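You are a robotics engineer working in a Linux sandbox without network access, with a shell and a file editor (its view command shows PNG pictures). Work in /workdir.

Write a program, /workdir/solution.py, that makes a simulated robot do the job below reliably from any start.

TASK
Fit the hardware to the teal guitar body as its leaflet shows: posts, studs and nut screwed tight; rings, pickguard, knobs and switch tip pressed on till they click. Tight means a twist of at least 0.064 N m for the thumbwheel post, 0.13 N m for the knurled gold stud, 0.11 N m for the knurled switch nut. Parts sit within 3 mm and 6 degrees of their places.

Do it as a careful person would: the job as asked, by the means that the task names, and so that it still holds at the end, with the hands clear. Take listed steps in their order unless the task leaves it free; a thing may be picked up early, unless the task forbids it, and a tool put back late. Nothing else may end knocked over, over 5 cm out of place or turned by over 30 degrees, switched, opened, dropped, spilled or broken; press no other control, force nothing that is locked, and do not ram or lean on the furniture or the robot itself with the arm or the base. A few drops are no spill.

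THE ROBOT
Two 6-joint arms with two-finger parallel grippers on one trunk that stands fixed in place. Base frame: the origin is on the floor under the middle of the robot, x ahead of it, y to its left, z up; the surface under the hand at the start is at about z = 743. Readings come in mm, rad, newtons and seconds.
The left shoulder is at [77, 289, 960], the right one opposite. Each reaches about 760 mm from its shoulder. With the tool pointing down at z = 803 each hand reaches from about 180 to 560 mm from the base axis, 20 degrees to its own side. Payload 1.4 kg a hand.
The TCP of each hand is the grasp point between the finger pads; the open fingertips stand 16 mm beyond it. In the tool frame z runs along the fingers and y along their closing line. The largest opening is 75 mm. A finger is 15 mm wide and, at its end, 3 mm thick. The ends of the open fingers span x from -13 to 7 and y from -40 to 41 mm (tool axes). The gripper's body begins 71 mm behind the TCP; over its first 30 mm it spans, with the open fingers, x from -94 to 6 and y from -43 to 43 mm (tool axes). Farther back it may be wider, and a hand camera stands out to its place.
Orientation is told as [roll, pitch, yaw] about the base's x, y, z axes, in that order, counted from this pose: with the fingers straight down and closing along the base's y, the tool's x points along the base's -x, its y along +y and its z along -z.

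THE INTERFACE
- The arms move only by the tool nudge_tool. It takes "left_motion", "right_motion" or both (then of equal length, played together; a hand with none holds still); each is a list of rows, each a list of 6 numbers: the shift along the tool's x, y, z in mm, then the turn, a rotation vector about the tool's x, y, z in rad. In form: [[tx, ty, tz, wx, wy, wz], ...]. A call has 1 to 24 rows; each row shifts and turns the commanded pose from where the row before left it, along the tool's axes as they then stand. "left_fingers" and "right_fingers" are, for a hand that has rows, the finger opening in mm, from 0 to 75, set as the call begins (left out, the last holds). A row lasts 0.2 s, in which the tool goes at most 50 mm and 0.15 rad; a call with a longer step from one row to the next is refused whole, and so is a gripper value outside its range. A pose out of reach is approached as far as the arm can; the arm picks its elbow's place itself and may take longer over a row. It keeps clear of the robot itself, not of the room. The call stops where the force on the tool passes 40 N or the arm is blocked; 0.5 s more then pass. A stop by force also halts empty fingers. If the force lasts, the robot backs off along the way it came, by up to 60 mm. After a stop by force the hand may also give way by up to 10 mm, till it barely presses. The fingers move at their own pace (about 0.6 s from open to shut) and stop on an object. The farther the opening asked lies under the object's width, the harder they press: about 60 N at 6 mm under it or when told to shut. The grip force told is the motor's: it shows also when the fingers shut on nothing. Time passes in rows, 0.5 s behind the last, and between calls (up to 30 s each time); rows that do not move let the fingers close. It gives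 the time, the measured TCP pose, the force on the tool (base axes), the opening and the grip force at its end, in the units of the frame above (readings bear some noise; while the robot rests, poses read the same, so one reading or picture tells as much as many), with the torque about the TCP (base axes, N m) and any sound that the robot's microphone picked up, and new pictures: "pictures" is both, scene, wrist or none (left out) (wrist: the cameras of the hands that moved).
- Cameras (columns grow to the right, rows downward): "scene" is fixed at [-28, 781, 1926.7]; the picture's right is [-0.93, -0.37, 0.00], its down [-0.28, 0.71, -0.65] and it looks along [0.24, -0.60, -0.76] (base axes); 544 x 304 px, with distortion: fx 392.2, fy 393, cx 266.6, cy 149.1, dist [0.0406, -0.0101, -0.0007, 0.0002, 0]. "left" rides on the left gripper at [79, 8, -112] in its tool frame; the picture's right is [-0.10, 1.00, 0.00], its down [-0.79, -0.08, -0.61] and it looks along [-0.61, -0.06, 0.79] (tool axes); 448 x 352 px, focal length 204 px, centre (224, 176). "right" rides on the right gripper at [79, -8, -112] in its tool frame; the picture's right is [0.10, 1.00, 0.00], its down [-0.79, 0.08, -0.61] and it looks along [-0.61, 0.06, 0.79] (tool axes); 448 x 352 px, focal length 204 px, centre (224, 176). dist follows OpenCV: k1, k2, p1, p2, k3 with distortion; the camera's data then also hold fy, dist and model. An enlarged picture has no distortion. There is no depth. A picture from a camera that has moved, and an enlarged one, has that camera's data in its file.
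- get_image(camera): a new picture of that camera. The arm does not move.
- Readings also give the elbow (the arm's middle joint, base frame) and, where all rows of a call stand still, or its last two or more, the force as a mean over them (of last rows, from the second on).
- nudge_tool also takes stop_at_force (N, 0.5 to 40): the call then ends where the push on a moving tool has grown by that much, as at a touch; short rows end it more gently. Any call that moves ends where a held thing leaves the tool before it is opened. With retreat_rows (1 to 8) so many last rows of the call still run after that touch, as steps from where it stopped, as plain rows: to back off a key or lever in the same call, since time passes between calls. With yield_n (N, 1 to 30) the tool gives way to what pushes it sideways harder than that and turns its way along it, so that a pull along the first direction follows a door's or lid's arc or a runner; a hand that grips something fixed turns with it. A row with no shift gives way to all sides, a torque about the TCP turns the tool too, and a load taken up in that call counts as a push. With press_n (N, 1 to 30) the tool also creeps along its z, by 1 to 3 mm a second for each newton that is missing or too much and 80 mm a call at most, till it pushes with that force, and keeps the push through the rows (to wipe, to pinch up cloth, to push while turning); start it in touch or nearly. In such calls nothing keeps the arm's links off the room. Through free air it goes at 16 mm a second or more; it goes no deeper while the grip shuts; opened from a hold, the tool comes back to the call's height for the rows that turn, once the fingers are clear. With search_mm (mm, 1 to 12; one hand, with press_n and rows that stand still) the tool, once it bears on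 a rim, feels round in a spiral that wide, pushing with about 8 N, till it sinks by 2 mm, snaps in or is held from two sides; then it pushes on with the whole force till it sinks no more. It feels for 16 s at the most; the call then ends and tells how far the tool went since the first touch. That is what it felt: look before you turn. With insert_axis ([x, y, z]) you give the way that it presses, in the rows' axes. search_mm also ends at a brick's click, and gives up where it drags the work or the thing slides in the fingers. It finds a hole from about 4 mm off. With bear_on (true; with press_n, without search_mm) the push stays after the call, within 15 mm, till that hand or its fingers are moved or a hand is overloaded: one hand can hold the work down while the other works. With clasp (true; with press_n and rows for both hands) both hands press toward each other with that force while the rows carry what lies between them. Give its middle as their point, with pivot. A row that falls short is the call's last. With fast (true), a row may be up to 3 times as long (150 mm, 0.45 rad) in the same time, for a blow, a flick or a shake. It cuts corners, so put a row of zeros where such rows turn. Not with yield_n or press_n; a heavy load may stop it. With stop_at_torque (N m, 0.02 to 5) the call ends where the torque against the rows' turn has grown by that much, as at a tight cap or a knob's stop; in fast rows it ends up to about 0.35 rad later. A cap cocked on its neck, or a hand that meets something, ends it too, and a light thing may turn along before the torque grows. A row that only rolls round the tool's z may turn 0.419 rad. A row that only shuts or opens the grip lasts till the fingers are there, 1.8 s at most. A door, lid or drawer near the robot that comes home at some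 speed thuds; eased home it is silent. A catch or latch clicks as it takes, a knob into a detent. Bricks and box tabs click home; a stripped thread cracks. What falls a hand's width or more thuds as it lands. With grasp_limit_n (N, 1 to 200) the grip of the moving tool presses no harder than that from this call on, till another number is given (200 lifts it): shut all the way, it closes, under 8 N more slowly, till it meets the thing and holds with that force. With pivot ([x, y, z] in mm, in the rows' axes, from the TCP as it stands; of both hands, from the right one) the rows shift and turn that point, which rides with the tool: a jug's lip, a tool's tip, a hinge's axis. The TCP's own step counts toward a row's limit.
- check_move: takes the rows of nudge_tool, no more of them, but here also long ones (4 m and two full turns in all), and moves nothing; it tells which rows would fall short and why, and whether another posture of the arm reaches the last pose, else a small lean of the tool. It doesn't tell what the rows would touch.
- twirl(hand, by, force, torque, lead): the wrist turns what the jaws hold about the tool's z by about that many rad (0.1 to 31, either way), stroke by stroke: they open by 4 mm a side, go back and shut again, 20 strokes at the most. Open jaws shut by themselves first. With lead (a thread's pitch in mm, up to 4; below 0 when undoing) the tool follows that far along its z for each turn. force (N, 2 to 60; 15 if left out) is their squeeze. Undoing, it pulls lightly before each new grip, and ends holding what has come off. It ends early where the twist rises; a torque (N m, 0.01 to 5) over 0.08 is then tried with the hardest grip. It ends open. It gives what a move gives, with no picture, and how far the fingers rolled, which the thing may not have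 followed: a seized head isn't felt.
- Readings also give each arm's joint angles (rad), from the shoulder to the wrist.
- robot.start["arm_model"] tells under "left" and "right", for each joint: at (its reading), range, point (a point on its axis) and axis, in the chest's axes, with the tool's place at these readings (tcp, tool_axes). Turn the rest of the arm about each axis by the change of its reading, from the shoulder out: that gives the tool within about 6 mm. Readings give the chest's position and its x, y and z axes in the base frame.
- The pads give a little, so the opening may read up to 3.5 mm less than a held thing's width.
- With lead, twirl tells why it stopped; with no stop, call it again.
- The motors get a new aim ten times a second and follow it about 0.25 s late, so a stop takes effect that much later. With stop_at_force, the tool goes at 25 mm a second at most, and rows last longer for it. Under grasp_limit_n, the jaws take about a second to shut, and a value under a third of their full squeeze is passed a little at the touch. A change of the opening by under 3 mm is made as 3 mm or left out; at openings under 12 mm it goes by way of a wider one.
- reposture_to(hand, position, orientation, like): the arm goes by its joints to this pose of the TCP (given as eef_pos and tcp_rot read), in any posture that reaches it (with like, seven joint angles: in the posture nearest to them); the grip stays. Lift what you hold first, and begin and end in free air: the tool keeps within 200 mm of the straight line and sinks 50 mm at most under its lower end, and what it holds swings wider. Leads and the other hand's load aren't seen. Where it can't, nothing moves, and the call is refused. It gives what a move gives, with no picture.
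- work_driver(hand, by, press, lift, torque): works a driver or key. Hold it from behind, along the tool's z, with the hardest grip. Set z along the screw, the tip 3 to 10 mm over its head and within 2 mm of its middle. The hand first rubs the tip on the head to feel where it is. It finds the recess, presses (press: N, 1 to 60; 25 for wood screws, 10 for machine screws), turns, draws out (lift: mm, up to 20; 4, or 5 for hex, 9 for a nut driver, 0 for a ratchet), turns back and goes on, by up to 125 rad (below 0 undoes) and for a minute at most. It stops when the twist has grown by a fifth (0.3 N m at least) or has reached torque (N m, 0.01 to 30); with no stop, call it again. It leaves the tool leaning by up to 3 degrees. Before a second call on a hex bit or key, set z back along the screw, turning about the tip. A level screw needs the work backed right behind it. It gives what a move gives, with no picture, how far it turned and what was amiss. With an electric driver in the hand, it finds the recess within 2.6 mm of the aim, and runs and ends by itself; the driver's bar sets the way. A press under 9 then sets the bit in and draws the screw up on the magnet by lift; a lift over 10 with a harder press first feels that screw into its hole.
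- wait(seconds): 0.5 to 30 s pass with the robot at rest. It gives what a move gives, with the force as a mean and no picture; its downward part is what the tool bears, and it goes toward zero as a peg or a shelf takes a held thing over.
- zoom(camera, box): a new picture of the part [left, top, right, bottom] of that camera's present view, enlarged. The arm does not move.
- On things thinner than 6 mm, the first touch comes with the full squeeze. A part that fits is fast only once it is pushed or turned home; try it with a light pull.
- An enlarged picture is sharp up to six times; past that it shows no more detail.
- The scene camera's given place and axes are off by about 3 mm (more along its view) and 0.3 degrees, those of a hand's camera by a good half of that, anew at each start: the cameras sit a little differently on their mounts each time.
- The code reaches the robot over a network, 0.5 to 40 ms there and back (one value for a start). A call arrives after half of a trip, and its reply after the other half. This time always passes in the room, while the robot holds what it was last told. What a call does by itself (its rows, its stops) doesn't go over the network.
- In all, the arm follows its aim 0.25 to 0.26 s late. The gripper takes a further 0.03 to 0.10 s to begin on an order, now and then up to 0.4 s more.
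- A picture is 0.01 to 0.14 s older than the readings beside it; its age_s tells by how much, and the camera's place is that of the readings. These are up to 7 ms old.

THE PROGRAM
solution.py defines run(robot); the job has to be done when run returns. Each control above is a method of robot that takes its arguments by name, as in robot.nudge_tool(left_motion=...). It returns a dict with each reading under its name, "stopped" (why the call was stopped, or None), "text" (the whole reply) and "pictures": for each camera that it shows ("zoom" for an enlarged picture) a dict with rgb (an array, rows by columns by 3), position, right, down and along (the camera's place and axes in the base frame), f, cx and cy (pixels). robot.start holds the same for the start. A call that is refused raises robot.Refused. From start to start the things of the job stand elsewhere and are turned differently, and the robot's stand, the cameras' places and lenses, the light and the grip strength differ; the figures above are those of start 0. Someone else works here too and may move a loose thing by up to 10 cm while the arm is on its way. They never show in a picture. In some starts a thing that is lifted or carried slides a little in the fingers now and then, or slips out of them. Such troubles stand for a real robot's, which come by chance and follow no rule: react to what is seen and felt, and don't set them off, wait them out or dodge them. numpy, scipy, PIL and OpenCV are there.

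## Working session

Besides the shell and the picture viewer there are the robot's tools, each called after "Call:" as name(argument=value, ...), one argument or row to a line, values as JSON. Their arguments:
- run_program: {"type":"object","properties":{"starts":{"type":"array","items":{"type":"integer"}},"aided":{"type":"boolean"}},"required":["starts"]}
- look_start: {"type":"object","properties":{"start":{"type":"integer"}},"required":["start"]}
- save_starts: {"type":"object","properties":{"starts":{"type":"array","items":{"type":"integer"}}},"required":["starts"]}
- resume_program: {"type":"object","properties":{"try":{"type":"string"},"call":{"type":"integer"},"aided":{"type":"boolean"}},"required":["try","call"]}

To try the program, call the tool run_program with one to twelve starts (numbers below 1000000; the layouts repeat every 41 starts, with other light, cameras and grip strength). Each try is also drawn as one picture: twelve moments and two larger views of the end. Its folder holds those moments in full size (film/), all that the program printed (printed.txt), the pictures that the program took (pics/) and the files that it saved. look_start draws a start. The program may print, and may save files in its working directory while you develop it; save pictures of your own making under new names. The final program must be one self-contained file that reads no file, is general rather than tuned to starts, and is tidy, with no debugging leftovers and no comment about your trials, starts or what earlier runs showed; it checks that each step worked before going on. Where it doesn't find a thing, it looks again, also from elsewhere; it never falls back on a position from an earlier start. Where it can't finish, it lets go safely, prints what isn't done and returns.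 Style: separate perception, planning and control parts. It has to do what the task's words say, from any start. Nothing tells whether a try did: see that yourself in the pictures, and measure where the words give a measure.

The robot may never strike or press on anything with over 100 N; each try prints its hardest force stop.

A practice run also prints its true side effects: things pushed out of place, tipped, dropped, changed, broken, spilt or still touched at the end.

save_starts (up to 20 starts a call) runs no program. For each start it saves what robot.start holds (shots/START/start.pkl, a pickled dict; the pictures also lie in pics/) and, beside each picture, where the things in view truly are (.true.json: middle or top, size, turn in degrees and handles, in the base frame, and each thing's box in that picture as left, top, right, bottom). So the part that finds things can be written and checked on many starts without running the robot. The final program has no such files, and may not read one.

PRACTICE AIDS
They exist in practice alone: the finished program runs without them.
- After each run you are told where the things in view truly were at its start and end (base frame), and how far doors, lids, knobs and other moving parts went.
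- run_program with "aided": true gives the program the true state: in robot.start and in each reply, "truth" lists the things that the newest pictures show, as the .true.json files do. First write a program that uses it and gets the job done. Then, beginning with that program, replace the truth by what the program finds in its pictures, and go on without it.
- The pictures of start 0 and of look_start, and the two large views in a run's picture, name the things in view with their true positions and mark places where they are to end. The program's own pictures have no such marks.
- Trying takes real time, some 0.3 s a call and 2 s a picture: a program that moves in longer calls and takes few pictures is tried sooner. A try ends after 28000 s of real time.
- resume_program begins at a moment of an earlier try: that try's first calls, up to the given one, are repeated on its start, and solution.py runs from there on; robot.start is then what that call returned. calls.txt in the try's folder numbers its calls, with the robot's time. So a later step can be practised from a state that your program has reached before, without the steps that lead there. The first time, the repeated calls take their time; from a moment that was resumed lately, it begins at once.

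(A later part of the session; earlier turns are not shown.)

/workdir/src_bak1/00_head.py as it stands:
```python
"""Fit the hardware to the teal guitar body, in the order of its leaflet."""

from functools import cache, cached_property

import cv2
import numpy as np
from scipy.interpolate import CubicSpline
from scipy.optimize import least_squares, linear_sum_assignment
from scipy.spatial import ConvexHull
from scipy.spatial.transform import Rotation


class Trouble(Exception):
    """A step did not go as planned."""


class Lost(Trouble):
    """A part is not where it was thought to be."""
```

```bash
cd /workdir/dev; echo 'job_run=run;del run' >> lib.py; cat > p.sh <<'EOF'
#!/bin/bash
# p.sh run regex from to width (line numbers of printed.txt)
awk -v a=${3:-0} -v b=${4:-999999} 'NR>=a&&NR<=b{print NR" "$0}' /workdir/runs/$1/printed.txt | grep -E "$2" | sed -E 's/ +/ /g; s/\[ /[/g; s/([0-9]\.[0-9])[0-9]/\1/g; s/\.0\b//g'"; s/[(']//g; s/\),//g" | cut -c1-${5:-150}
EOF
for s in 2 3 4 11 16 19; do echo "--- $s"; bash p.sh 024_start$s "TROUBLE" | head -$([ $s = 4 -o $s = 16 ] && echo 9 || echo 3); done; du -sh ../runs/024*|head -3; df -h /workdir | tail -1; ls ../runs/024_start4/pics | sed -n '1,4p;$p'; sed -n 200,203p ../runs/024_start4/calls.txt | cut -c1-200
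```

```text
--- 2
133 TROUBLE the hands have no room to turn the thumbwheel post [fit_part, 79 screw, 233 best_sweep, 330)]
466 TROUBLE the thumbwheel post does not go in [fit_part, 70 insert, 170 enter, 153)]
560 TROUBLE the hands have no room to turn the thumbwheel post [fit_part, 79 screw, 233 best_sweep, 330)]
--- 3
38 TROUBLE the thumbwheel post is not where it was [fit_part, 67 fetch, 91 approach, 111 approach, 31 sight_part, 15)]
45 TROUBLE the thumbwheel post is not where it was [fit_part, 67 fetch, 91 approach, 111 approach, 31 sight_part, 15)]
52 TROUBLE the thumbwheel post is not where it was [fit_part, 67 fetch, 91 approach, 111 approach, 31 sight_part, 15)]
--- 4
498 TROUBLE the thumbwheel post does not go in [fit_part, 70 insert, 170 enter, 153)]
611 TROUBLE the tailpiece is not where it was [fit_part, 67 fetch, 91 approach, 111 approach, 31 sight_part, 15)]
972 TROUBLE the tailpiece does not go in [fit_part, 70 insert, 170 enter, 153)]
1319 TROUBLE the tailpiece does not go in [fit_part, 70 insert, 170 enter, 153)]
1682 TROUBLE the tailpiece does not go in [fit_part, 70 insert, 170 enter, 153)]
2045 TROUBLE the tailpiece does not go in [fit_part, 70 insert, 170 enter, 153)]
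2409 TROUBLE the tailpiece does not go in [fit_part, 70 insert, 170 enter, 153)]
2461 TROUBLE the left arm: stopped in row 1 left hand): the force on the tool passed its limit at 40 N the readings are from after the stop); the comm
2615 TROUBLE the fingers missed the gold stud [fit_part, 79 screw, 226 check_grip, 50)]
--- 11
163 TROUBLE the right arm: right hand out of reach, approached as far as the arm can [fit_part, 67 fetch, 97 take, 54 straddle, 38 glide, 204 follow, 
170 TROUBLE the right arm: right hand out of reach, approached as far as the arm can [fit_part, 67 fetch, 97 take, 54 straddle, 38 glide, 204 follow, 
177 TROUBLE the right arm: right hand out of reach, approached as far as the arm can [fit_part, 67 fetch, 97 take, 54 straddle, 38 glide, 204 follow, 
--- 16
461 TROUBLE the gold stud is not seated [fit_part, 82)]
852 TROUBLE the hands have no room to turn the gold stud [fit_part, 79 screw, 233 best_sweep, 330)]
1048 TROUBLE the black humbucker is not where it was [fit_part, 67 fetch, 97 take, 54 straddle, 41 sight_part, 15)]
1404 TROUBLE the cream humbucker sticks on its way down [fit_part, 70 insert, 174)]
1784 TROUBLE the right arm: right hand out of reach, approached as far as the arm can [fit_part, 67 fetch, 97 take, 54 straddle, 40 settle, 193 step, 
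1867 TROUBLE the hands have no way to move the pickguard [fit_part, 67 fetch, 93 draw_nearer, 91 best_drag, 195)]
1878 TROUBLE the hands have no way to move the pickguard [fit_part, 67 fetch, 93 draw_nearer, 91 best_drag, 195)]
1884 TROUBLE the hands have no way to move the pickguard [fit_part, 67 fetch, 93 draw_nearer, 91 best_drag, 195)]
1890 TROUBLE the hands have no way to move the pickguard [fit_part, 67 fetch, 93 draw_nearer, 91 best_drag, 195)]
--- 19
193 TROUBLE the left arm: left hand out of reach, approached as far as the arm can [fit_part, 70 insert, 170 enter, 148 aim, 138 settle, 193 step, 174
330 TROUBLE the fingers missed the tailpiece [fit_part, 67 fetch, 97 take, 56 check_grip, 50)]
367 TROUBLE the tailpiece is not where it was [fit_part, 67 fetch, 99 put_down, 86 sight_part, 15)]
41M	../runs/024_start11
140M	../runs/024_start16
231M	../runs/024_start19
/dev/vda        252G  4.6G   77G   6% /
000_left.json
000_left.png
000_right.json
000_right.png
993_zoom.png
200 257.9 s nudge_tool
201 258.6 s nudge_tool
202 259.5 s nudge_tool
203 260.2 s nudge_tool
```

```bash
cd /workdir/dev; bash p.sh 024_start2 " at |MISSED|plan|closed|pressed|stroke|stopped|twist|slid|sweep" 30 260 130 | head -60
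```

```text
35 plan thumbwheel post n 1 total 1.1 pick 0 put 1.1 left tilt -0.1 -0.1 from [445.3 205 752.8 ] to 0 [407.6 -120.1 775.6] mins [0
37 plan thumbwheel post n 1 total 1.2 pick 0.1 put 1.1 left tilt -0.1 -0.1 from [441.9 204.6 749.1] to 0 [407.6 -120.1 775.6] mins
46 closed 15.1 17.2 [-0.5 0 0.2]
50 at [1.2 1.8 23.3 0.7 -0.3 0.3] F [1.1 -0.2 -0.5 ] open 15.1
53 at [-0.3 -0.1 10.3 0.2 0.1 0.1] F [-1.4 2.1 0.1] open 15.1
62 at [-1. 1.5 10.4 0.6 0 -1.2] F [4.9 -5. -1.1] open 15.1
71 at [-0.7 0.2 10.4 0.2 0 -1.8] F [-5.4 5.3 -0.5] open 15.1
80 at [1 -0.3 12.1 0.2 0.3 -0.1] F [-0.4 -0.1 -0.2] open 15.1
83 at [-0.5 0 4.9 0.3 0.9 -0.1] F [-1.2 1. 0.5] open 15.1
86 at [-0 0.1 2.4 -0.1 0.1 0.2] F [2.2 -2.8 -1.7] open 15.1
87 pressed 4 [-1.6 1.8 4.9] [] [-1.2 0.8 0 0 0.4 0.2]
90 at [-0 0.1 2.4 -0 0.2 0.2] F [-1. 1.1 -0.1] open 15.1
93 at [0.1 0 2.5 0 -0.2 -0.1] F [-2.7 1.8 0.1] open 33.2
94 sweep right 0 4.1
98 at [0.2 -0.3 2.5 0 -0.1 59.7] F [-1 -1.2 0] open 75
105 closed 15.1 17.2 [2.1 -0.3 -0.2]
106 stroke 4.1 2.5 -1.5 8 [0 0 0] [2.1 -0.3 -0.2] 15.1
109 at [0.1 -0.6 1.6 -0.1 -0.1 59.6] F [2.3 1.4 -0.3] open 33.2
114 closed 15.1 17.2 [2.8 1.9 -0.6]
115 stroke 8.2 2.5 -1.5 8 [-0 0 0. ] [2.8 1.9 -0.6] 15.1
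118 at [0.2 -0.3 1.5 -0 0.3 59.7] F [1.6 1.2 -1.5] open 33.2
121 closed 15.1 17.2 [1.3 -0.6 0.1]
122 stroke 12.4 2.5 -1.5 8 [0 0. 0] [1.3 -0.6 0.1] 15.1
125 at [0.1 -0.5 0.4 0. -0.2 59.7] F [-0.4 0.2 0.1] open 33.2
127 closed 15.3 17.2 [2.8 1.6 0.3]
128 stroke 16.5 2.5 -1.5 8 [-0 -0 0] [2.8 1.6 0.3] 15.3
131 at [1.2 -0.8 -0.1 -0.1 -0.4 59.1] F [2.8 1.7 -0.7] open 33.4
133 TROUBLE the hands have no room to turn the thumbwheel post [fit_part, 79 screw, 233 best_sweep, 330)]
138 at [0.2 -0 0 -0.3 -0.2 58.5] F [-2.5 -2.1 -0.8] open 75
139 sweep right 0 4.1
143 at [0.1 -0.3 -0.1 0 -0.1 58.3] F [1.8 1.1 -0.4 ] open 75
153 closed 15.1 17.2 [2.7 0.9 0. ]
154 stroke 1.6 0.1 -1.5 3 [-0 0.1 0] [2.7 0.9 0. ] 15.1
157 stopped 1.6 -0.4 0.1 -1.5
158 closed 15.1 17.2 [-1. -0.1 -1.6]
159 closed 15.1 17.2 [-1. -0.1 -1.6]
160 stroke 2.2 0.1 -1.5 3 [-0 0 -0] [-1. -0.1 -1.6] 15.1
165 stopped 2.2 0 0.1 -1.5
166 closed 15.1 17.2 [-1.9 -2.2 -1.2]
167 twist -21.3 0 [0.1 -0.1 0.1] [-2.8 -0.9 -0.1]
168 twist -29.9 0 [0.1 0 0.1] [1.2 1.3 -1.2]
169 twist -28.3 -0 [0.3 0. 0.1] [3. 0.8 0. ]
170 twist -27.7 -0 [0.1 -0 0.1] [-1.6 0. -2.3]
171 twist -42.5 -0 [0.1 -0 0.3 ] [0.8 0.5 0.2]
174 at [0.3 0.2 -0.7 -0.1 -0.3 57.9 ] F [-0.5 0.2 -0.4] open 33.2
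175 plan thumbwheel post n 1 total 0 pick 0 put 0 left tilt -0 -0 from [242.1 216 753.2] to 0 [333.2 -119.7 776.8] mins [0. 0.6] [
177 plan thumbwheel post n 1 total 0 pick 0 put 0 left tilt -0 -0 from [240.6 213.8 753.2] to 0 [333.2 -119.7 776.8] mins [0. 0.6]
192 closed 15.1 17.2 [-1.1 0.7 0.1]
193 slid? 0.7 0.7
197 at [1.5 -3.2 20.9 -0.1 -0.4 0.4] F [0.7 -0.8 0.8] open 15.1
200 at [-0.4 1.7 13.9 0.3 -0.1 -0.2] F [0.8 0.1 0.4] open 15.1
209 at [-2.6 -0.6 16.3 -0.1 -0.4 -5.9] F [-1.7 2. 0.2] open 15.1
218 at [-6.9 -0.3 21.7 0.1 0.5 -3.5] F [-0.3 0.5 -1. ] open 15.1
227 at [-6.7 -1 20.8 0.1 0.3 -5.6] F [-3.2 3.2 -0.1] open 15.1
230 at [-3 -0.6 8.2 0.9 -1.3 -5.5] F [-4.9 5.7 1.2] open 15.1
231 MISSED
234 at [-3.5 -1.9 17 -0.1 0.2 0] F [2.9 -2.2 -0.6] open 15.1
243 at [-2.9 -1.3 13 0. -0.6 -8.8] F [-2. 1.7 -0.3] open 15.1
252 at [-6.2 -0.2 17.7 0.2 0.3 -9.4] F [0.4 -0.3 -0.3] open 15.1
```

```bash
cd /workdir/dev; bash p.sh 024_start2 "settle| take " 38 75 80 | paste - - | head -14; echo; bash p.sh 024_start2 "settle| take " 176 226 80 | paste - -; echo;  bash p.sh 024_start2 "settle| take " 95 132 80 | paste - -; grep -v -E "nudge_tool$|zoom$|get_image$" ../runs/024_start2/calls.txt | head
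```

```text
38 settle 0 [-0 0.2 0.1 -0.1 -0 0] 0.1	40 take 26 [0 -0 -0] [0.6 -0.8 0.3]
41 settle 0 [0.2 -0 -0.9 -0 0.1 0.3] 1.1	42 settle 1 [-0.3 -1.4 0 -0.8 0.1 -0.3] 1.2
43 settle 2 [0 0.1 -0 -0.8 0.1 0] 0.4	45 take 0 [0.1 0 0.4] [0.1 -0.7 -0.2]
54 settle 0 [0.9 -0.6 1.2 -0.2 0 -0.1] 1.6	55 settle 1 [0.2 -0.2 -1.8 -0.3 -0.1 -1.2] 2.1
56 settle 2 [-1.4 1.4 -1 -0 0.2 -0.9 ] 3.3	57 settle 3 [-1.5 2 3.1 -0 0.4 1.5 ] 7.4
58 settle 4 [0.7 -1.3 -0.5 -0.8 -0.1 0.9 ] 3.4	59 settle 5 [-0.4 1.6 -1 0. 0.3 1.9] 2.9
63 settle 0 [0.7 -2.4 1.1 -0.6 0.2 1.2] 4.5	64 settle 1 [-0.9 0.3 -3 -0.1 -0. -1.1] 1.8
65 settle 2 [-0 0.4 -1.6 -0.2 -0.4 -1.5] 1.1	66 settle 3 [-0.5 0.1 0.9 -0.5 -0.5 -1.6] 1.8
67 settle 4 [-0.4 0.2 -2.6 -0.3 -0.2 -0.3] 1.6	68 settle 5 [-1.2 1.2 -2.9 -0 0.1 0.3] 2.2
72 settle 0 [1.1 -1.2 1.1 -0.2 0 1.8] 2.6	73 settle 1 [1.3 -1.1 1.6 -0.3 -0.4 -0.2] 2.6
74 settle 2 [-2.7 2.8 -8.1 0.5 0.5 -0.3] 5	75 settle 3 [1.1 -0.7 2.4 -0.2 -0 1.6 ] 1.8

178 settle 0 [0.3 4.7 -3.8 0.3 -0.7 -0.4] 2.6	179 settle 1 [-0.4 3.9 -3.2 0.1 -0.3 -0.4] 2.1
180 settle 2 [-0.9 3.1 -3 0.2 -0.3 -0.5] 1.8	181 settle 3 [-0.4 2.6 -2.7 0.1 -0.4 -0.5 ] 1.5
182 settle 4 [0 1. -1.7 -0.1 -0.2 -0.3 ] 0.6	184 take 26 [-1.2 0.6 -1.9] [0.6 -1. -0.2]
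185 settle 0 [1.2 1.7 -2.8 -0.1 -0.2 0.2 ] 3.9	186 settle 1 [2.1 -0.1 0.3 -0.4 -0.8 -0] 1.7
187 settle 2 [0.5 1.3 -0.2 -0.2 -0.6 -0.5 ] 1.1	188 settle 3 [2.7 1. -0.4 0. -1.4 -0.8] 2.3
189 settle 4 [-0.9 1.1 -1 -0.2 -0.6 -0.8] 1.7	191 take 0 [0.2 0.8 0.4] [-2. 2.1 -0.3]
201 settle 0 [1.8 0.5 -2.3 0 -0.3 0.2] 4.8	202 settle 1 [0. 0.3 1 -0.6 -0.4 -1.7] 1.6
203 settle 2 [-3.5 3.5 -8.8 -0 0.1 -0.5] 6.1	204 settle 3 [-0.9 2.7 -3.6 -0.4 -0.5 2] 4
205 settle 4 [0.2 -0.9 3.4 -0.8 -0.6 1.8] 2.2	206 settle 5 [-2.9 3.9 -5.8 0 -0.1 2.2] 6.5
210 settle 0 [-1.3 1.2 -4.7 -0.4 -0.1 5.9] 2.6	211 settle 1 [-0.3 0.9 -2.6 -0.6 -0.5 6.2] 1.7
212 settle 2 [0 0.4 0.3 -0.4 -0.5 2.6] 1.1	213 settle 3 [-1.3 -0 -2.9 -0.5 -0.3 3] 2.7
214 settle 4 [-0.3 2.8 -4.5 -0.2 -1 2.5 ] 4.2	215 settle 5 [-0.2 0.3 0.5 -0.4 -0.6 2.4] 1.4
219 settle 0 [-3.2 5.1 -10.1 0.5 0.1 3.5] 7.4	220 settle 1 [-1.8 2.6 -4.5 -0.3 -0.4 6.8] 4
221 settle 2 [0.2 -0.3 2.1 -0.5 -0.5 4.3] 1.5	222 settle 3 [-2.8 3.4 -6.1 0.1 -0 4.5] 5.7
223 settle 4 [-2.4 3.4 -2.4 -0.1 -0.2 7.9] 6.8	224 settle 5 [0.6 0 2.1 -0.5 -0.8 5] 1.9

99 settle 0 [0.5 0.1 -1.1 -0.1 -0.1 -0] 0.4	101 take 26 [1 -0.2 -0.6] [0.2 0.5 0. ]
102 settle 0 [0.6 -0.1 0.1 -0.1 0.2 -0.1] 0.5	104 take 0 [0.6 -0.1 0.5] [0.1 1.4 1.2]
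110 settle 0 [0.3 -1.4 -1.3 -0.2 -0.2 -0.1] 1.4	111 settle 1 [0.3 -0.4 -1.5 0.1 -0.2 -0.7] 1.2
112 settle 2 [1.6 0.6 0.9 0.3 -0.5 0.2] 1.3	113 settle 3 [-0.2 -0.3 0.2 0.1 -0.2 0.1] 0.3
119 settle 0 [-2.1 2 -0.4 0.1 0.2 0.2] 1.7	120 settle 1 [0.2 0.1 0.3 0 -0 -0] 0.3
126 settle 0 [-0.9 1.1 -0 0 0.3 0.1] 0.9	
3 0.9 s reposture_to
5 3.4 s reposture_to
235 296.3 s reposture_to
582 590.8 s reposture_to
```

```bash
cd /workdir && ls && wc -l src/* && ls dev && cat src/00_head.py src/10_geometry.py src/15_kinematics.py
```

```text
dev
mont.py
pics
runs
shots
solution.py
src
src_bak1
start0
v
    20 src/00_head.py
   246 src/10_geometry.py
    61 src/15_kinematics.py
   226 src/20_models.py
   231 src/30_fitting.py
    71 src/35_colours.py
   133 src/37_parts.py
   202 src/40_bench.py
    67 src/45_closeup.py
   331 src/50_planning.py
   211 src/60_arm.py
   138 src/70_survey.py
   237 src/80_skills.py
   152 src/90_job.py
  2326 total
C7.pkl
D10.pkl
D9.pkl
Fa.pkl
Fb.pkl
G7.pkl
G8.pkl
__pycache__
a0.py
ba.py
base.py
calib.py
d1.py
d10.py
d11.py
d12.py
d13.py
d14.py
d15.py
d16.py
d17.py
d18.py
d19.py
d2.py
d20.py
d21.py
d22.py
d23.py
d24.py
d25.py
d26.py
d27.py
d28.py
d29.py
d3.py
d30.py
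d31.py
d4.py
d40.py
d41.py
d42.py
d43.py
d44.py
d45.py
d46.py
d47.py
d48.py
d49.py
d5.py
d50.py
d51.py
d52.py
d53.py
d54.py
d6.py
d7.py
d8.py
d9.py
dims.py
e.py
e1.py
e2.py
e3.py
e4.py
ed.py
head.txt
lib.py
m.sh
n.sh
p.sh
plot.py
show.py
spy.py
stats.py
steps.py
"""Fit the hardware to the teal guitar body, in the order of its leaflet."""

from contextlib import suppress
from functools import cache, cached_property
from itertools import product

import cv2
import numpy as np
from scipy.interpolate import CubicSpline
from scipy.optimize import least_squares, linear_sum_assignment
from scipy.spatial import ConvexHull
from scipy.spatial.transform import Rotation


class Trouble(Exception):
    """A step did not go as planned."""


class Lost(Trouble):
    """A part is not where it was thought to be."""
# =====================================================================================================
# GEOMETRY: poses are 4 x 4 matrices in mm; shapes are edge samples, convex solids and coloured patches
# =====================================================================================================

X, Y, Z = np.eye(3)


def unit(v):
    v = np.asarray(v, float)
    return v / (np.linalg.norm(v, axis=-1, keepdims=True) + 1e-12)


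def length(v):
    return float(np.linalg.norm(v))


def wrap(angle, period=2 * np.pi):
    return (angle + period / 2) % period - period / 2


def shift(*v):
    pose = np.eye(4)
    pose[:3, 3] = np.hstack(v)
    return pose


def turn(vector):
    pose = np.eye(4)
    pose[:3, :3] = cv2.Rodrigues(np.asarray(vector, float))[0]
    return pose


def turn_about(point, vector):
    return shift(point) @ turn(vector) @ shift(-np.asarray(point))


def rotvec(pose):
    return Rotation.from_matrix(pose[:3, :3]).as_rotvec()


def swing(a, b):
    """The least rotation vector that takes direction a to direction b."""
    axis = np.cross(unit(a), unit(b))
    return unit(axis) * np.arctan2(length(axis), unit(a) @ unit(b))


def inverse(pose):
    out = np.eye(4)
    out[:3, :3] = pose[:3, :3].T
    out[:3, 3] = -pose[:3, :3].T @ pose[:3, 3]
    return out


def apply(pose, points):
    return np.asarray(points, float) @ pose[:3, :3].T + pose[:3, 3]


def origin(pose):
    return pose[:3, 3].copy()


def heading(pose):
    return float(np.arctan2(pose[1, 0], pose[0, 0]))


def lean(pose):
    return float(np.arccos(np.clip(pose[2, 2], -1, 1)))


def upright(pose):
    return turn_about(origin(pose), swing(pose[:3, 2], Z)) @ pose


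def blend(a, b, share):
    pose = turn(share * rotvec(b @ inverse(a))) @ a
    pose[:3, 3] = (1 - share) * a[:3, 3] + share * b[:3, 3]
    return pose


def eased(count):
    """Shares of a way, in a little more than so many steps, that begin and end gently."""
    shares = np.linspace(0, 1, int(count) + 2)[1:]
    return 0.4 * shares + 0.3 * (1 - np.cos(np.pi * shares))


def circle(radius, x=0.0, y=0.0, sides=36, phase=0.0):
    angle = phase + np.arange(sides) * 2 * np.pi / sides
    return np.c_[x + radius * np.cos(angle), y + radius * np.sin(angle)]


def oblong(width, depth, radius=0.01, x=0.0, y=0.0):
    """A rectangle with rounded corners, anticlockwise."""
    arc = np.linspace(0, np.pi / 2, int(2.5 + radius)) if radius > 0.1 else np.array([np.pi / 4])
    corners = []
    for k, (sx, sy) in enumerate([(1, 1), (-1, 1), (-1, -1), (1, -1)]):
        angle = arc + k * np.pi / 2
        corners.append(np.c_[x + sx * (width / 2 - radius) + radius * np.cos(angle),
                             y + sy * (depth / 2 - radius) + radius * np.sin(angle)])
    return np.vstack(corners)


def inside(polygon, point):
    """Signed distance of a point from a polygon's rim, positive within."""
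    return cv2.pointPolygonTest(np.asarray(polygon, np.float32)[:, :2].copy(), (float(point[0]), float(point[1])), True)


class Solid:
    """The convex hull of some points."""

    def __init__(self, corners, planes=None):
        self.corners = np.asarray(corners, float)
        self.planes = np.unique(ConvexHull(self.corners).equations.round(5), axis=0) if planes is None else planes
        self.middle = (self.corners.min(0) + self.corners.max(0)) / 2
        self.radius = np.linalg.norm(self.corners - self.middle, axis=1).max()

    def moved(self, pose):
        return Solid(apply(pose, self.corners), self.planes @ inverse(pose))

    def gap(self, points):
        """A lower bound of each point's distance from the solid, negative within."""
        return (points @ self.planes[:, :3].T + self.planes[:, 3]).max(1)

    def hides(self, points, eye, grow=-0.12):
        rays = unit(points - eye)
        near = np.flatnonzero(np.linalg.norm(np.cross(rays, self.middle - eye), axis=1) < self.radius + abs(grow))
        start = points[near] @ self.planes[:, :3].T + self.planes[:, 3] - grow
        rate = -rays[near] @ self.planes[:, :3].T + 1e-9
        meet = -start / rate
        enter = np.where(rate < 0, meet, 0).max(1, initial=0)
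        leave = np.where(rate > 0, meet, np.inf).min(1, initial=np.inf)
        hidden = np.zeros(len(points), bool)
        hidden[near] = enter < np.minimum(leave, np.linalg.norm(points[near] - eye, axis=1))
        return hidden


class Shape:
    """What a thing looks like and the room it takes, in its own frame."""

    def __init__(self, pitch=1.0):
        self.pitch = pitch
        self.edges = np.zeros((0, 14))   # point, tangent, normals of the two faces, crease or not, length
        self.patches = np.zeros((0, 7))  # point, normal, colour
        self.solids = []

    def lines(self, starts, ends, first, second, crease):
        size = np.linalg.norm(ends - starts, axis=1)
        count = np.where(size > 0.02, np.ceil(size / self.pitch + 0.013), 0).astype(int)
        index = np.repeat(np.arange(len(size)), count)
        share = np.concatenate([(np.arange(n) + 0.5) / max(n, 1) for n in count])[:, None]
        first, second = np.broadcast_to(first, starts.shape), np.broadcast_to(second, starts.shape)
        rows = np.c_[starts[index] + share * (ends - starts)[index], unit(ends - starts)[index], first[index],
                     second[index], np.broadcast_to(crease, size.shape)[index], size[index] / count[index]]
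        self.edges = np.vstack([self.edges, rows])
        return self

    def mark(self, outline, z, facing=1, closed=True):
        """A line on a level face: the rim of a hole or of a patch of colour."""
        ring = np.c_[outline, np.full(len(outline), z)]
        last = None if closed else -1
        return self.lines(ring[:last], np.roll(ring, -1, 0)[:last], facing * Z, facing * Z, 1)

    def paint(self, points, z, colour, normal=Z):
        points = np.atleast_2d(points)
        ones = np.ones((len(points), 1))
        self.patches = np.vstack([self.patches, np.c_[points, z * ones, normal * ones, colour * ones]])
        return self

    def block(self, outline, low, high):
        """A solid that shows no edges of its own."""
        self.solids.append(Solid([[*p, z] for p in outline for z in (low, high)]))
        return self

    def loft(self, outline, profile, colour=None, solid=True):
        """An outline swept through (inset, height) pairs, from below; a clockwise outline makes a hole."""
        side = unit((np.roll(outline, -1, 0) - outline) @ [[0, -1], [1, 0]])
        before = np.roll(side, 1, 0)
        mitre = (side + before) / (1 + (side * before).sum(1))[:, None]
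        rings = [np.c_[outline - inset * mitre, np.full(len(outline), z)] for inset, z in profile]
        faces = [unit(np.c_[side * (z1 - z0), np.full(len(side), i1 - i0)])
                 for (i0, z0), (i1, z1) in zip(profile, profile[1:])]
        for ring, under, over in zip(rings, [-Z] + faces, faces + [Z]):
            self.lines(ring, np.roll(ring, -1, 0), under, over, (under * over).sum(1) < 0.84)
        for low, high, face in zip(rings, rings[1:], faces):
            self.lines(low, high, face, np.roll(face, 1, 0), (face * np.roll(face, 1, 0)).sum(1) < 0.6)
            if colour is not None and high[0, 2] - low[0, 2] > 4:
                middle = (low + high + np.roll(low + high, -1, 0)) / 4
                self.paint(middle[::2, :2], middle[0, 2], colour, face[::2])
        if solid:
            self.solids.append(Solid(np.vstack(rings)))
        return self

    def lathe(self, profile, colour=None, x=0.0, y=0.0):
        """A convex body of revolution through (radius, height) pairs."""
        widest = max(r for r, _ in profile)
        return self.loft(circle(widest, x, y, 48 if widest > 4.4 else 24), [(widest - r, z) for r, z in profile], colour)

    def add(self, other, pose):
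        spin = pose[:3, :3].T
        e, p = other.edges, other.patches
        self.edges = np.vstack([self.edges, np.c_[apply(pose, e[:, :3]), e[:, 3:6] @ spin, e[:, 6:9] @ spin,
                                                  e[:, 9:12] @ spin, e[:, 12:]]])
        self.patches = np.vstack([self.patches, np.c_[apply(pose, p[:, :3]), p[:, 3:6] @ spin, p[:, 6]]])
        self.solids += other.placed(pose)
        return self

    def placed(self, pose):
        return [s.moved(pose) for s in self.solids]

    @cached_property
    def corners(self):
        points = np.vstack([s.corners for s in self.solids])
        return points[ConvexHull(points).vertices]

    @cached_property
    def middle(self):
        return (self.corners.min(0) + self.corners.max(0)) / 2

    @cached_property
    def radius(self):
        return float(np.linalg.norm(self.corners - self.middle, axis=1).max())

    def unhidden(self, rows, pose, eye, screens):
        own_eye = apply(inverse(pose), eye)
        for solid in self.solids:
            rows = rows[~solid.hides(rows[:, :3], own_eye)]
        for solid in screens:
            rows = rows[~solid.hides(apply(pose, rows[:, :3]), eye, 0.6)]
        return rows

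    def outline_from(self, pose, eye, screens=(), wanted=None):
        """Points, tangents and lengths of the edges that an eye sees."""
        e = self.edges
        look = unit(apply(inverse(pose), eye) - e[:, :3])
        first, second = (look * e[:, 6:9]).sum(1), (look * e[:, 9:12]).sum(1)
        e = e[(first * second < 0) | ((e[:, 12] > 0) & (np.minimum(first, second) > 0))]
        if wanted is not None:
            e = e[wanted(apply(pose, e[:, :3]))]
        e = self.unhidden(e, pose, eye, screens)
        return apply(pose, e[:, :3]), e[:, 3:6] @ pose[:3, :3].T, e[:, 13]

    def patches_from(self, pose, eye, screens=()):
        """Points and colours of the patches that an eye sees."""
        p = self.patches
        p = p[(unit(apply(inverse(pose), eye) - p[:, :3]) * p[:, 3:6]).sum(1) > 0.3]
        p = self.unhidden(p, pose, eye, screens)
        return apply(pose, p[:, :3]), p[:, 6].astype(int)
# =====================================================================================================
# KINEMATICS: six angles (azimuth, shoulder, elbow, wrist pitch, wrist yaw, roll), alike for both arms
# =====================================================================================================

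LINKS = np.array([(0, 0, 0), (20, 0, 0), (0, 0, 264), (-60, 0, 245), (0, 0, 73.9), (0, 0, 0), (44, 0, 166.5)])
AXES = np.array([Z, Y, Y, Y, -X, -Z])
RANGES = np.array([(-2.5, 2.5), (-1.535, 2.059), (0.25, 3.054), (-1.535, 1.535), (-1.535, 1.535), (-2.059, 2.059)])
USUAL_ANGLES = np.array([0, 0.7, 1.5, 0.9, 0, 0])
DOWN = np.diag([-1.0, 1.0, -1.0, 1.0])


def joint_frames(base, angles):
    """The frames of the six joints and of the tool, for one set of angles or an array of them."""
    angles = np.asarray(angles, float)
    frame, frames = shift(base), []
    for k, axis in enumerate(AXES):
        cross = np.zeros((4, 4))
        cross[:3, :3] = np.cross(np.eye(3), axis)
        angle = angles[..., k, None, None]
        frame = frame @ shift(LINKS[k]) @ (np.eye(4) + np.sin(angle) * cross + (1 - np.cos(angle)) * (cross @ cross))
        frames.append(frame)
    return frames + [frame @ shift(LINKS[-1])]


def forward(base, angles):
    return joint_frames(base, angles)[-1]


def jacobian_at(base, angles, point):
    """How a point that rides on the tool shifts, and how the tool turns, with each joint."""
    frames = joint_frames(base, angles)[:-1]
    axes = np.array([frame[:3, :3] @ axis for frame, axis in zip(frames, AXES)])
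    return np.vstack([np.cross(axes, point - np.array([origin(frame) for frame in frames])).T, axes.T])


def backward(base, tools):
    """The angles for one tool pose or an array of them, elbow up; not numbers where it is too far."""
    wrist = tools[..., :3, 3] - tools[..., :3, :3] @ LINKS[-1] - base
    azimuth = np.arctan2(wrist[..., 1], wrist[..., 0])
    out = np.stack([np.cos(azimuth), np.sin(azimuth), 0 * azimuth], -1)
    side = np.einsum("...i,...ij->...j", np.cross(Z, out), tools[..., :3, :3])
    pitch = np.arctan2((out * tools[..., :3, 2]).sum(-1), tools[..., 2, 2]) % (2 * np.pi)
    far = (out * wrist).sum(-1) - LINKS[1, 0] - LINKS[4, 2] * np.sin(pitch)
    high = wrist[..., 2] - LINKS[4, 2] * np.cos(pitch)
    upper, fore = length(LINKS[2]), length(LINKS[3])
    with np.errstate(invalid="ignore"):
        bend = np.arccos((far ** 2 + high ** 2 - upper ** 2 - fore ** 2) / (2 * upper * fore))
    shoulder = np.arctan2(far, high) - np.arctan2(fore * np.sin(bend), upper + fore * np.cos(bend))
    elbow = bend - np.arctan2(LINKS[3, 0], LINKS[3, 2])
    return np.stack([azimuth, shoulder, elbow, pitch - shoulder - elbow, np.arcsin(np.clip(side[..., 2], -1, 1)),
                     np.arctan2(-side[..., 0], side[..., 1])], -1)


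def leeway(angles):
    """How far the angles are from the nearest joint limit; negative beyond it."""
    return np.nan_to_num(np.minimum(angles - RANGES[:, 0], RANGES[:, 1] - angles).min(-1), nan=-1.0)


def hand_pose(point, yaw=0.0, tilt=0.0):
    """Fingers down with the camera behind them; tilt swings the fingers away from the camera's side."""
    return shift(point) @ turn(Z * yaw) @ turn(-Y * tilt) @ DOWN
```

```bash
cd /workdir && cat src/20_models.py
```

```text
# =====================================================================================================
# THE THINGS: each part has its origin in the middle of its foot and its z up, as it is fitted
# =====================================================================================================

GREEN, CREAM, GOLD, AMBER, BLACK, STEEL, TEAL = range(7)

# The body's frame: on its top, in the middle pickup cavity; x toward the neck.
POST_HOLES = [(-102, 37), (-102, -37)]
STUD_HOLES = [(-150, 41), (-150, -41)]
CAVITIES = [(-56, 0), (0, 0), (56, 0)]
GUARD_PINS = [(-6, -71), (66, -71)]
TONE_POTS = [(-126, -80), (-174, -98)]
VOLUME_POTS = [(-74, -98), (-120, -126)]
SWITCH = (116, 84)
BODY_RIM = [(161.0, 29.6), (151.5, 32.7), (144.0, 36.4), (142.5, 45.9), (151.7, 57.1), (165.5, 64.6), (171.3, 75.4),
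            (169.7, 93.6), (156.1, 108.9), (129.6, 119.2), (100.2, 121.4), (79.0, 116.5), (55.6, 105.9), (31.5, 97.8),
            (10.6, 97.7), (-17.5, 107.4), (-50.9, 130.8), (-82.6, 145.5), (-117.8, 150.0), (-156.1, 142.3),
            (-191.1, 119.8), (-214.4, 86.9), (-228.1, 42.7), (-231.0, 0.0), (-228.3, -43.3), (-216.9, -83.8),
            (-194.6, -119.4), (-164.7, -141.5), (-125.0, -151.9), (-89.3, -149.1), (-57.9, -136.5), (-27.9, -114.0),
            (-4.4, -101.8), (17.6, -99.1), (40.0, -103.1), (59.2, -111.4), (77.9, -118.4), (100.1, -120.7),
            (119.3, -114.9), (128.9, -98.8), (125.5, -82.5), (112.9, -66.7), (108.2, -55.2), (116.7, -40.6),
            (135.1, -33.6), (152.1, -32.9), (160.1, -30.2)]


def body_rim():
    along = np.r_[0, np.cumsum(np.linalg.norm(np.diff(BODY_RIM, axis=0), axis=1))]
    return CubicSpline(along, BODY_RIM)(np.linspace(0, along[-1], 500))


def body_shape():
    s = Shape(1.5).mark(body_rim(), 0, closed=False)
    s.mark(np.array([(160, 27.4), (88.1, 27.4), (88.1, -27.4), (160, -27.4)]), 0, closed=False)
    for place in CAVITIES:
        s.mark(oblong(37.9, 69.9, 2.1, *place), 0)
    for place in POST_HOLES:
        s.mark(circle(6.1, *place), 0.4).mark(circle(3.15, *place), 0.4)
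    for place in STUD_HOLES:
        s.lathe([(5.95, 0), (5.95, 3.05)], None, *place).mark(circle(3.9, *place), 3.05)
    for place in GUARD_PINS:
        s.lathe([(5.05, 0), (5.05, 6.0)], None, *place)
        s.lathe([(1.95, 6.0), (1.95, 11.0), (1.0, 12.0)], None, *place)
    for place in TONE_POTS + VOLUME_POTS:
        s.loft(circle(6.6, *place, 6, np.pi / 6), [(0, 0), (0, 3.0)])
        s.lathe([(2.9, 3.0), (2.9, 12.9), (2.0, 14.0)], None, *place)
    s.lathe([(5.96, 0), (5.96, 8.2), (5.0, 10.1)], None, *SWITCH)
    return s.lathe([(2.0, 10.1), (2.0, 27.1), (1.0, 28.1)], None, *SWITCH)


def post_shape():
    s = Shape().lathe([(1.95, 0), (2.95, 1.05), (2.95, 9.0)]).lathe([(8.58, 9.0), (8.58, 17.0)])
    return s.lathe([(2.0, 17.0), (2.0, 28.8), (1.0, 30.0)]).paint(circle(5, sides=12), 17, STEEL)


def stud_shape():
    s = Shape().lathe([(2.5, 0), (3.45, 0.95), (3.45, 16.0)], GOLD)
    s.lathe([(9.62, 16.0), (9.62, 24.0), (6.2, 25.2), (1, 26.0)], GOLD)
    return s.paint(circle(4, sides=12), 26, GOLD)


def knob_shape(colour):
    s = Shape().lathe([(12.5, 0), (12.5, 13.9), (10.95, 15.45)], colour).mark(circle(7.1), 15.7)
    return s.paint(circle(9, sides=12), 15.45, colour).paint(circle(4, sides=8), 15.7, STEEL)


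def washer_shape(radius, bore, height, colour):
    s = Shape().lathe([(radius, 0), (radius, height)]).mark(circle(bore), height).mark(circle(bore), 0, -1)
    return s.paint(circle((radius + bore) / 2, sides=16), height, colour)


def nut_shape():
    return washer_shape(9.15, 5.9, 6.55, STEEL)


def plate_shape():
    return washer_shape(17, 6.36, 3.0, CREAM)


def tip_shape():
    s = Shape().lathe([(5.22, 0), (5.22, 14.7), (4.65, 16.9), (3.0, 18.7)], CREAM)
    return s.paint(circle(1, sides=4), 18.7, CREAM)


def tailpiece_shape():
    s = Shape().loft(oblong(17.2, 60.0, 2), [(0, 0), (0, 11.5), (0.3, 12.7), (1.1, 13.6), (2.4, 14.0)], GOLD)
    for y in (-41, 41):
        s.lathe([(11, 0), (11, 6.8)], None, 0, y).mark(circle(6.6, 0, y), 6.8).paint(circle(9, 0, y, 6), 6.8, GOLD)
    return s.paint([(0, y) for y in range(-24, 25, 6)], 14.0, GOLD)


def bridge_shape():
    s = Shape().loft(oblong(14.1, 88.1, 6.9), [(0, 0), (0, 9.0)])
    for y in (-37, 37):
        s.mark(circle(2.65, 0, y, 24), 9.0).paint(circle(5, 0, y, 6), 9.0, STEEL)
    for y in 5.2 * np.arange(-5, 6, 2):
        s.loft(oblong(7.7, 8.6, y=y), [(0, 9.0), (0, 9.3)]).block(oblong(3, 8.6, y=y), 9.0, 11.5).paint((0, y), 12, GOLD)
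    return s


def humbucker_shape(colour):
    s = Shape(1.5).loft(oblong(36.9, 68.9, 3.0), [(0, 0), (0, 2.0)])
    if colour == STEEL:
        s.loft(oblong(36.9, 68.85, 2.6), [(0, 3.2), (0, 20.5), (0.3, 21.5), (1.0, 22.2), (2.1, 22.5)])
    else:
        s.loft(oblong(35.0, 67.0, 6.0), [(0, 2.0), (0, 20.0)], BLACK)
        for x in (-9.5, 9.5):
            s.loft(oblong(18.16, 69.1, 8.2, x), [(0, 20.0), (0, 22.6)])
    for x in (-9.4, 9.4):
        for k in range(-5, 6, 2):
            s.mark(circle(2.46, x, k * 5.08, 12), 23)
        s.paint([(x, k * 5.08) for k in range(-4, 5, 2)] * 2, 22.6, colour)
    return s


def ring_shape():
    s = Shape(1.5).loft(oblong(46.15, 90.1, 3.1), [(0, 0), (0, 8.0)], solid=False)
    s.loft(oblong(38.3, 70.25, 2.0)[::-1], [(0, 0), (0, 8.0)], solid=False)
    for sign in (-1, 1):
        s.block(oblong(4, 86, x=21 * sign), 0, 8.0).block(oblong(42, 10, y=40 * sign), 0, 8.0)
        s.paint([(21 * sign, y) for y in range(-30, 31, 12)] + [(x, 40 * sign) for x in (-10, 0, 10)], 8.0, CREAM)
    return s


def pickguard_shape():
    rim = np.array([(-59.97, -15.97), (-57.25, -18.66), (-34.76, -22.26), (44.15, -14.19), (47.04, -11.46),
                    (60.13, 8.33), (56.92, 18.42), (53.84, 20.48), (-55.86, 20.19), (-58.34, 17.09)])
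    s = Shape(1.5).mark(rim, 2.7).block(rim, 0, 2.7)
    for x in (-36, 36):
        s.mark(circle(2.35, x, 0, 24), 2.7)
    return s.paint([(x, y) for x in range(-48, 50, 19) for y in (-8, 12)], 2.7, CREAM)


def finger_solids(sign):
    levels = [(16.3, -4.8, 5, 1.8), (10, -11.5, 5, 3.1), (-12, -37, 5.8, 6.9), (-38, -72, 6.5, 18), (-56, -78, 7, 22)]
    rings = [[(x, y * sign, z) for x in (back, front) for y in (0, thick)] for z, back, front, thick in levels]
    return [Solid(sum(rings[:3], [])), Solid(sum(rings[2:], []))]


FINGERS = {sign: finger_solids(sign) for sign in (-1, 1)}
PALM = Solid([(x, y, z) for x in (-94, 8) for y in (-46, 46) for z in (-101, -54)])


def hand_solids(tool, opening):
    return [s.moved(tool @ shift(0, sign * opening / 2, 0)) for sign in FINGERS for s in FINGERS[sign]] + [PALM.moved(tool)]


def fingers_shape(opening):
    """The outline of both fingers as the hand's own camera sees it."""
    outline = np.array([(6.5, 18.2, -38), (5.8, 7.85, -11.64), (5.2, 4.8, 7), (5.2, 3.9, 12.5), (5.2, 0.66, 16.3),
                        (-4.35, 0.22, 16.3), (-16.76, 0.22, 2.65), (-23, 0.66, 0), (-37, 1.98, -12)])
    s = Shape(0.7)
    for sign in (-1, 1):
        points = (outline + Y * opening / 2) * [1, sign, 1]
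        s.lines(points[:-1], points[1:], -Z, -Z, 1)
    return s


def camera_mount(sign):
    mount = shift(79.1, 7.8 * sign, -112.2)
    right, along = unit([-0.0975 * sign, 0.9952, 0]), unit([-0.609, -0.05966 * sign, 0.791])
    mount[:3, :3] = np.column_stack([right, np.cross(along, right), along])
    return mount


BODY = body_shape()
BODY_SLAB = Solid([(x, y, z) for x in (-220, 160) for y in (-100, 100) for z in (-40, -0.8)])
BODY_HEIGHT = 45.0     # of its top over the table
BODY_LEVEL = 785.0     # of its top, roughly


class Kind:
    """A kind of part, how it can lie and be held, and how it is made fast.

    folds: its rotational symmetry, 0 if round. grips: (x, y, yaw of the hand, width between the fingers);
    pinches: makeshift grips, only for moving it about. floor: the lowest the fingers may reach on it.
    entries: the heights over its seat at which it has to find its way into or over something.
    rest: the height at which it stays till it is pressed or screwed. torque (N m) is for screwed parts.
    lying: the turns about its y with which it can rest on a table. hooks: the places by which it is drawn along.
    """

    def __init__(self, name, shape, folds, grips, floor, entries, rest=0.0, clicks=False, torque=0.0,
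                 pinches=(), lying=(), hooks=((0, 0),)):
        self.name, self.shape, self.folds, self.grips, self.floor = name, shape, folds, grips, floor
        self.entries, self.rest, self.clicks, self.torque = entries, rest, clicks, torque
        self.pinches = list(pinches) or [(-0.16 * grips[0][3], *grips[0][1:])] * (not folds)
        self.lying, self.hooks = np.radians(lying), np.c_[hooks, np.full(len(hooks), shape.middle[2])]
        self.colours = sorted(set(shape.patches[:, 6].astype(int)))


def across(width, *places, askew=(0,)):
    return [(0, y, np.pi / 2 + yaw, width) for y in places for yaw in askew]


def around(width):
    return [(0, 0, 0, width)]


def guard_grips(*askew):
    return [(x, 0.6 + 0.052 * x, 0.052 + way + yaw, 38.9 - 0.104 * x + 16 * abs(yaw))
            for x in (0, -20) for way in (0, np.pi) for yaw in askew]


POST = Kind("thumbwheel post", post_shape(), 0, around(17.2), 10.0, [9.0], 3.0, torque=0.064, lying=[90])
STUD = Kind("gold stud", stud_shape(), 0, around(19.2), 19.0, [12.2], 6.0, torque=0.13, lying=[70, 180])
NUT = Kind("switch nut", nut_shape(), 0, around(18.3), 1.0, [25.2, 6.5], 3.0, torque=0.11, lying=[90])
TAILPIECE = Kind("tailpiece", tailpiece_shape(), 2, across(17.2, 0, -14, 14), 1.5, [3.1], lying=[90, 180],
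                 pinches=across(22, -41, 41, askew=(-0.7, -0.35, 0, 0.35, 0.7)), hooks=[(0, -22), (0, 22)])
BRIDGE = Kind("bridge", bridge_shape(), 2, across(14.1, 0, -16, 16), 1.8, [13.0], lying=[90, 180],
              pinches=across(18, -34, 34, askew=(-0.4, 0, 0.4)), hooks=[(0, -18), (0, 18)])
HUMBUCKERS = [Kind(f"{name} humbucker", humbucker_shape(colour), 2, across(37, 0, -14, 14) + around(69), 13.5, [12.0],
                   lying=[90, 180]) for name, colour in (("black", BLACK), ("silver", STEEL), ("cream", CREAM))]
RING = Kind("pickup ring", ring_shape(), 2, across(46.1, 0, -12, 12), 1.8, [10.6], 1.25, clicks=True,
            pinches=across(46.1, -30, 30) + [(0, 40 * side, 0, 10) for side in (-1, 1)]
            + [(21 * side, y, np.pi / 2, 4) for side in (-1, 1) for y in (-18, 0)], hooks=[(0, -18), (0, 18)])
PICKGUARD = Kind("pickguard", pickguard_shape(), 1, guard_grips(0), 0.0, [6.0], 1.25, clicks=True,
                 pinches=guard_grips(-0.35, 0.35), hooks=[(-30, 0), (30, 0)])
TONE_KNOB, VOLUME_KNOB = (Kind(f"{name} knob", knob_shape(colour), 0, around(25), 3.0, [11.0], 1.25, clicks=True,
                               lying=[90, 180]) for name, colour in (("black", BLACK), ("amber", AMBER)))
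PLATE = Kind("switch plate", plate_shape(), 0, around(34), 0.0, [28.2, 9.5])
TIP = Kind("switch tip", tip_shape(), 0, around(10.5), 4.0, [12.0], 1.25, clicks=True, lying=[90])

# The leaflet's steps: what goes where, as the seated part's pose in the body's frame.
STEPS = [(kind, shift(*place, height)) for kind, places, height in [
    (POST, POST_HOLES, -8.6), (TAILPIECE, [np.mean(STUD_HOLES, 0)], 0), (STUD, STUD_HOLES, -9.0),
    (BRIDGE, [np.mean(POST_HOLES, 0)], 8.4), *[(kind, [place], -12) for kind, place in zip(HUMBUCKERS, CAVITIES)],
    (RING, CAVITIES, 0), (PICKGUARD, [np.mean(GUARD_PINS, 0)], 6), (TONE_KNOB, TONE_POTS, 3),
    (VOLUME_KNOB, VOLUME_POTS, 3), (PLATE, [SWITCH], 0), (NUT, [SWITCH], 3), (TIP, [SWITCH], 16)] for place in places]
```

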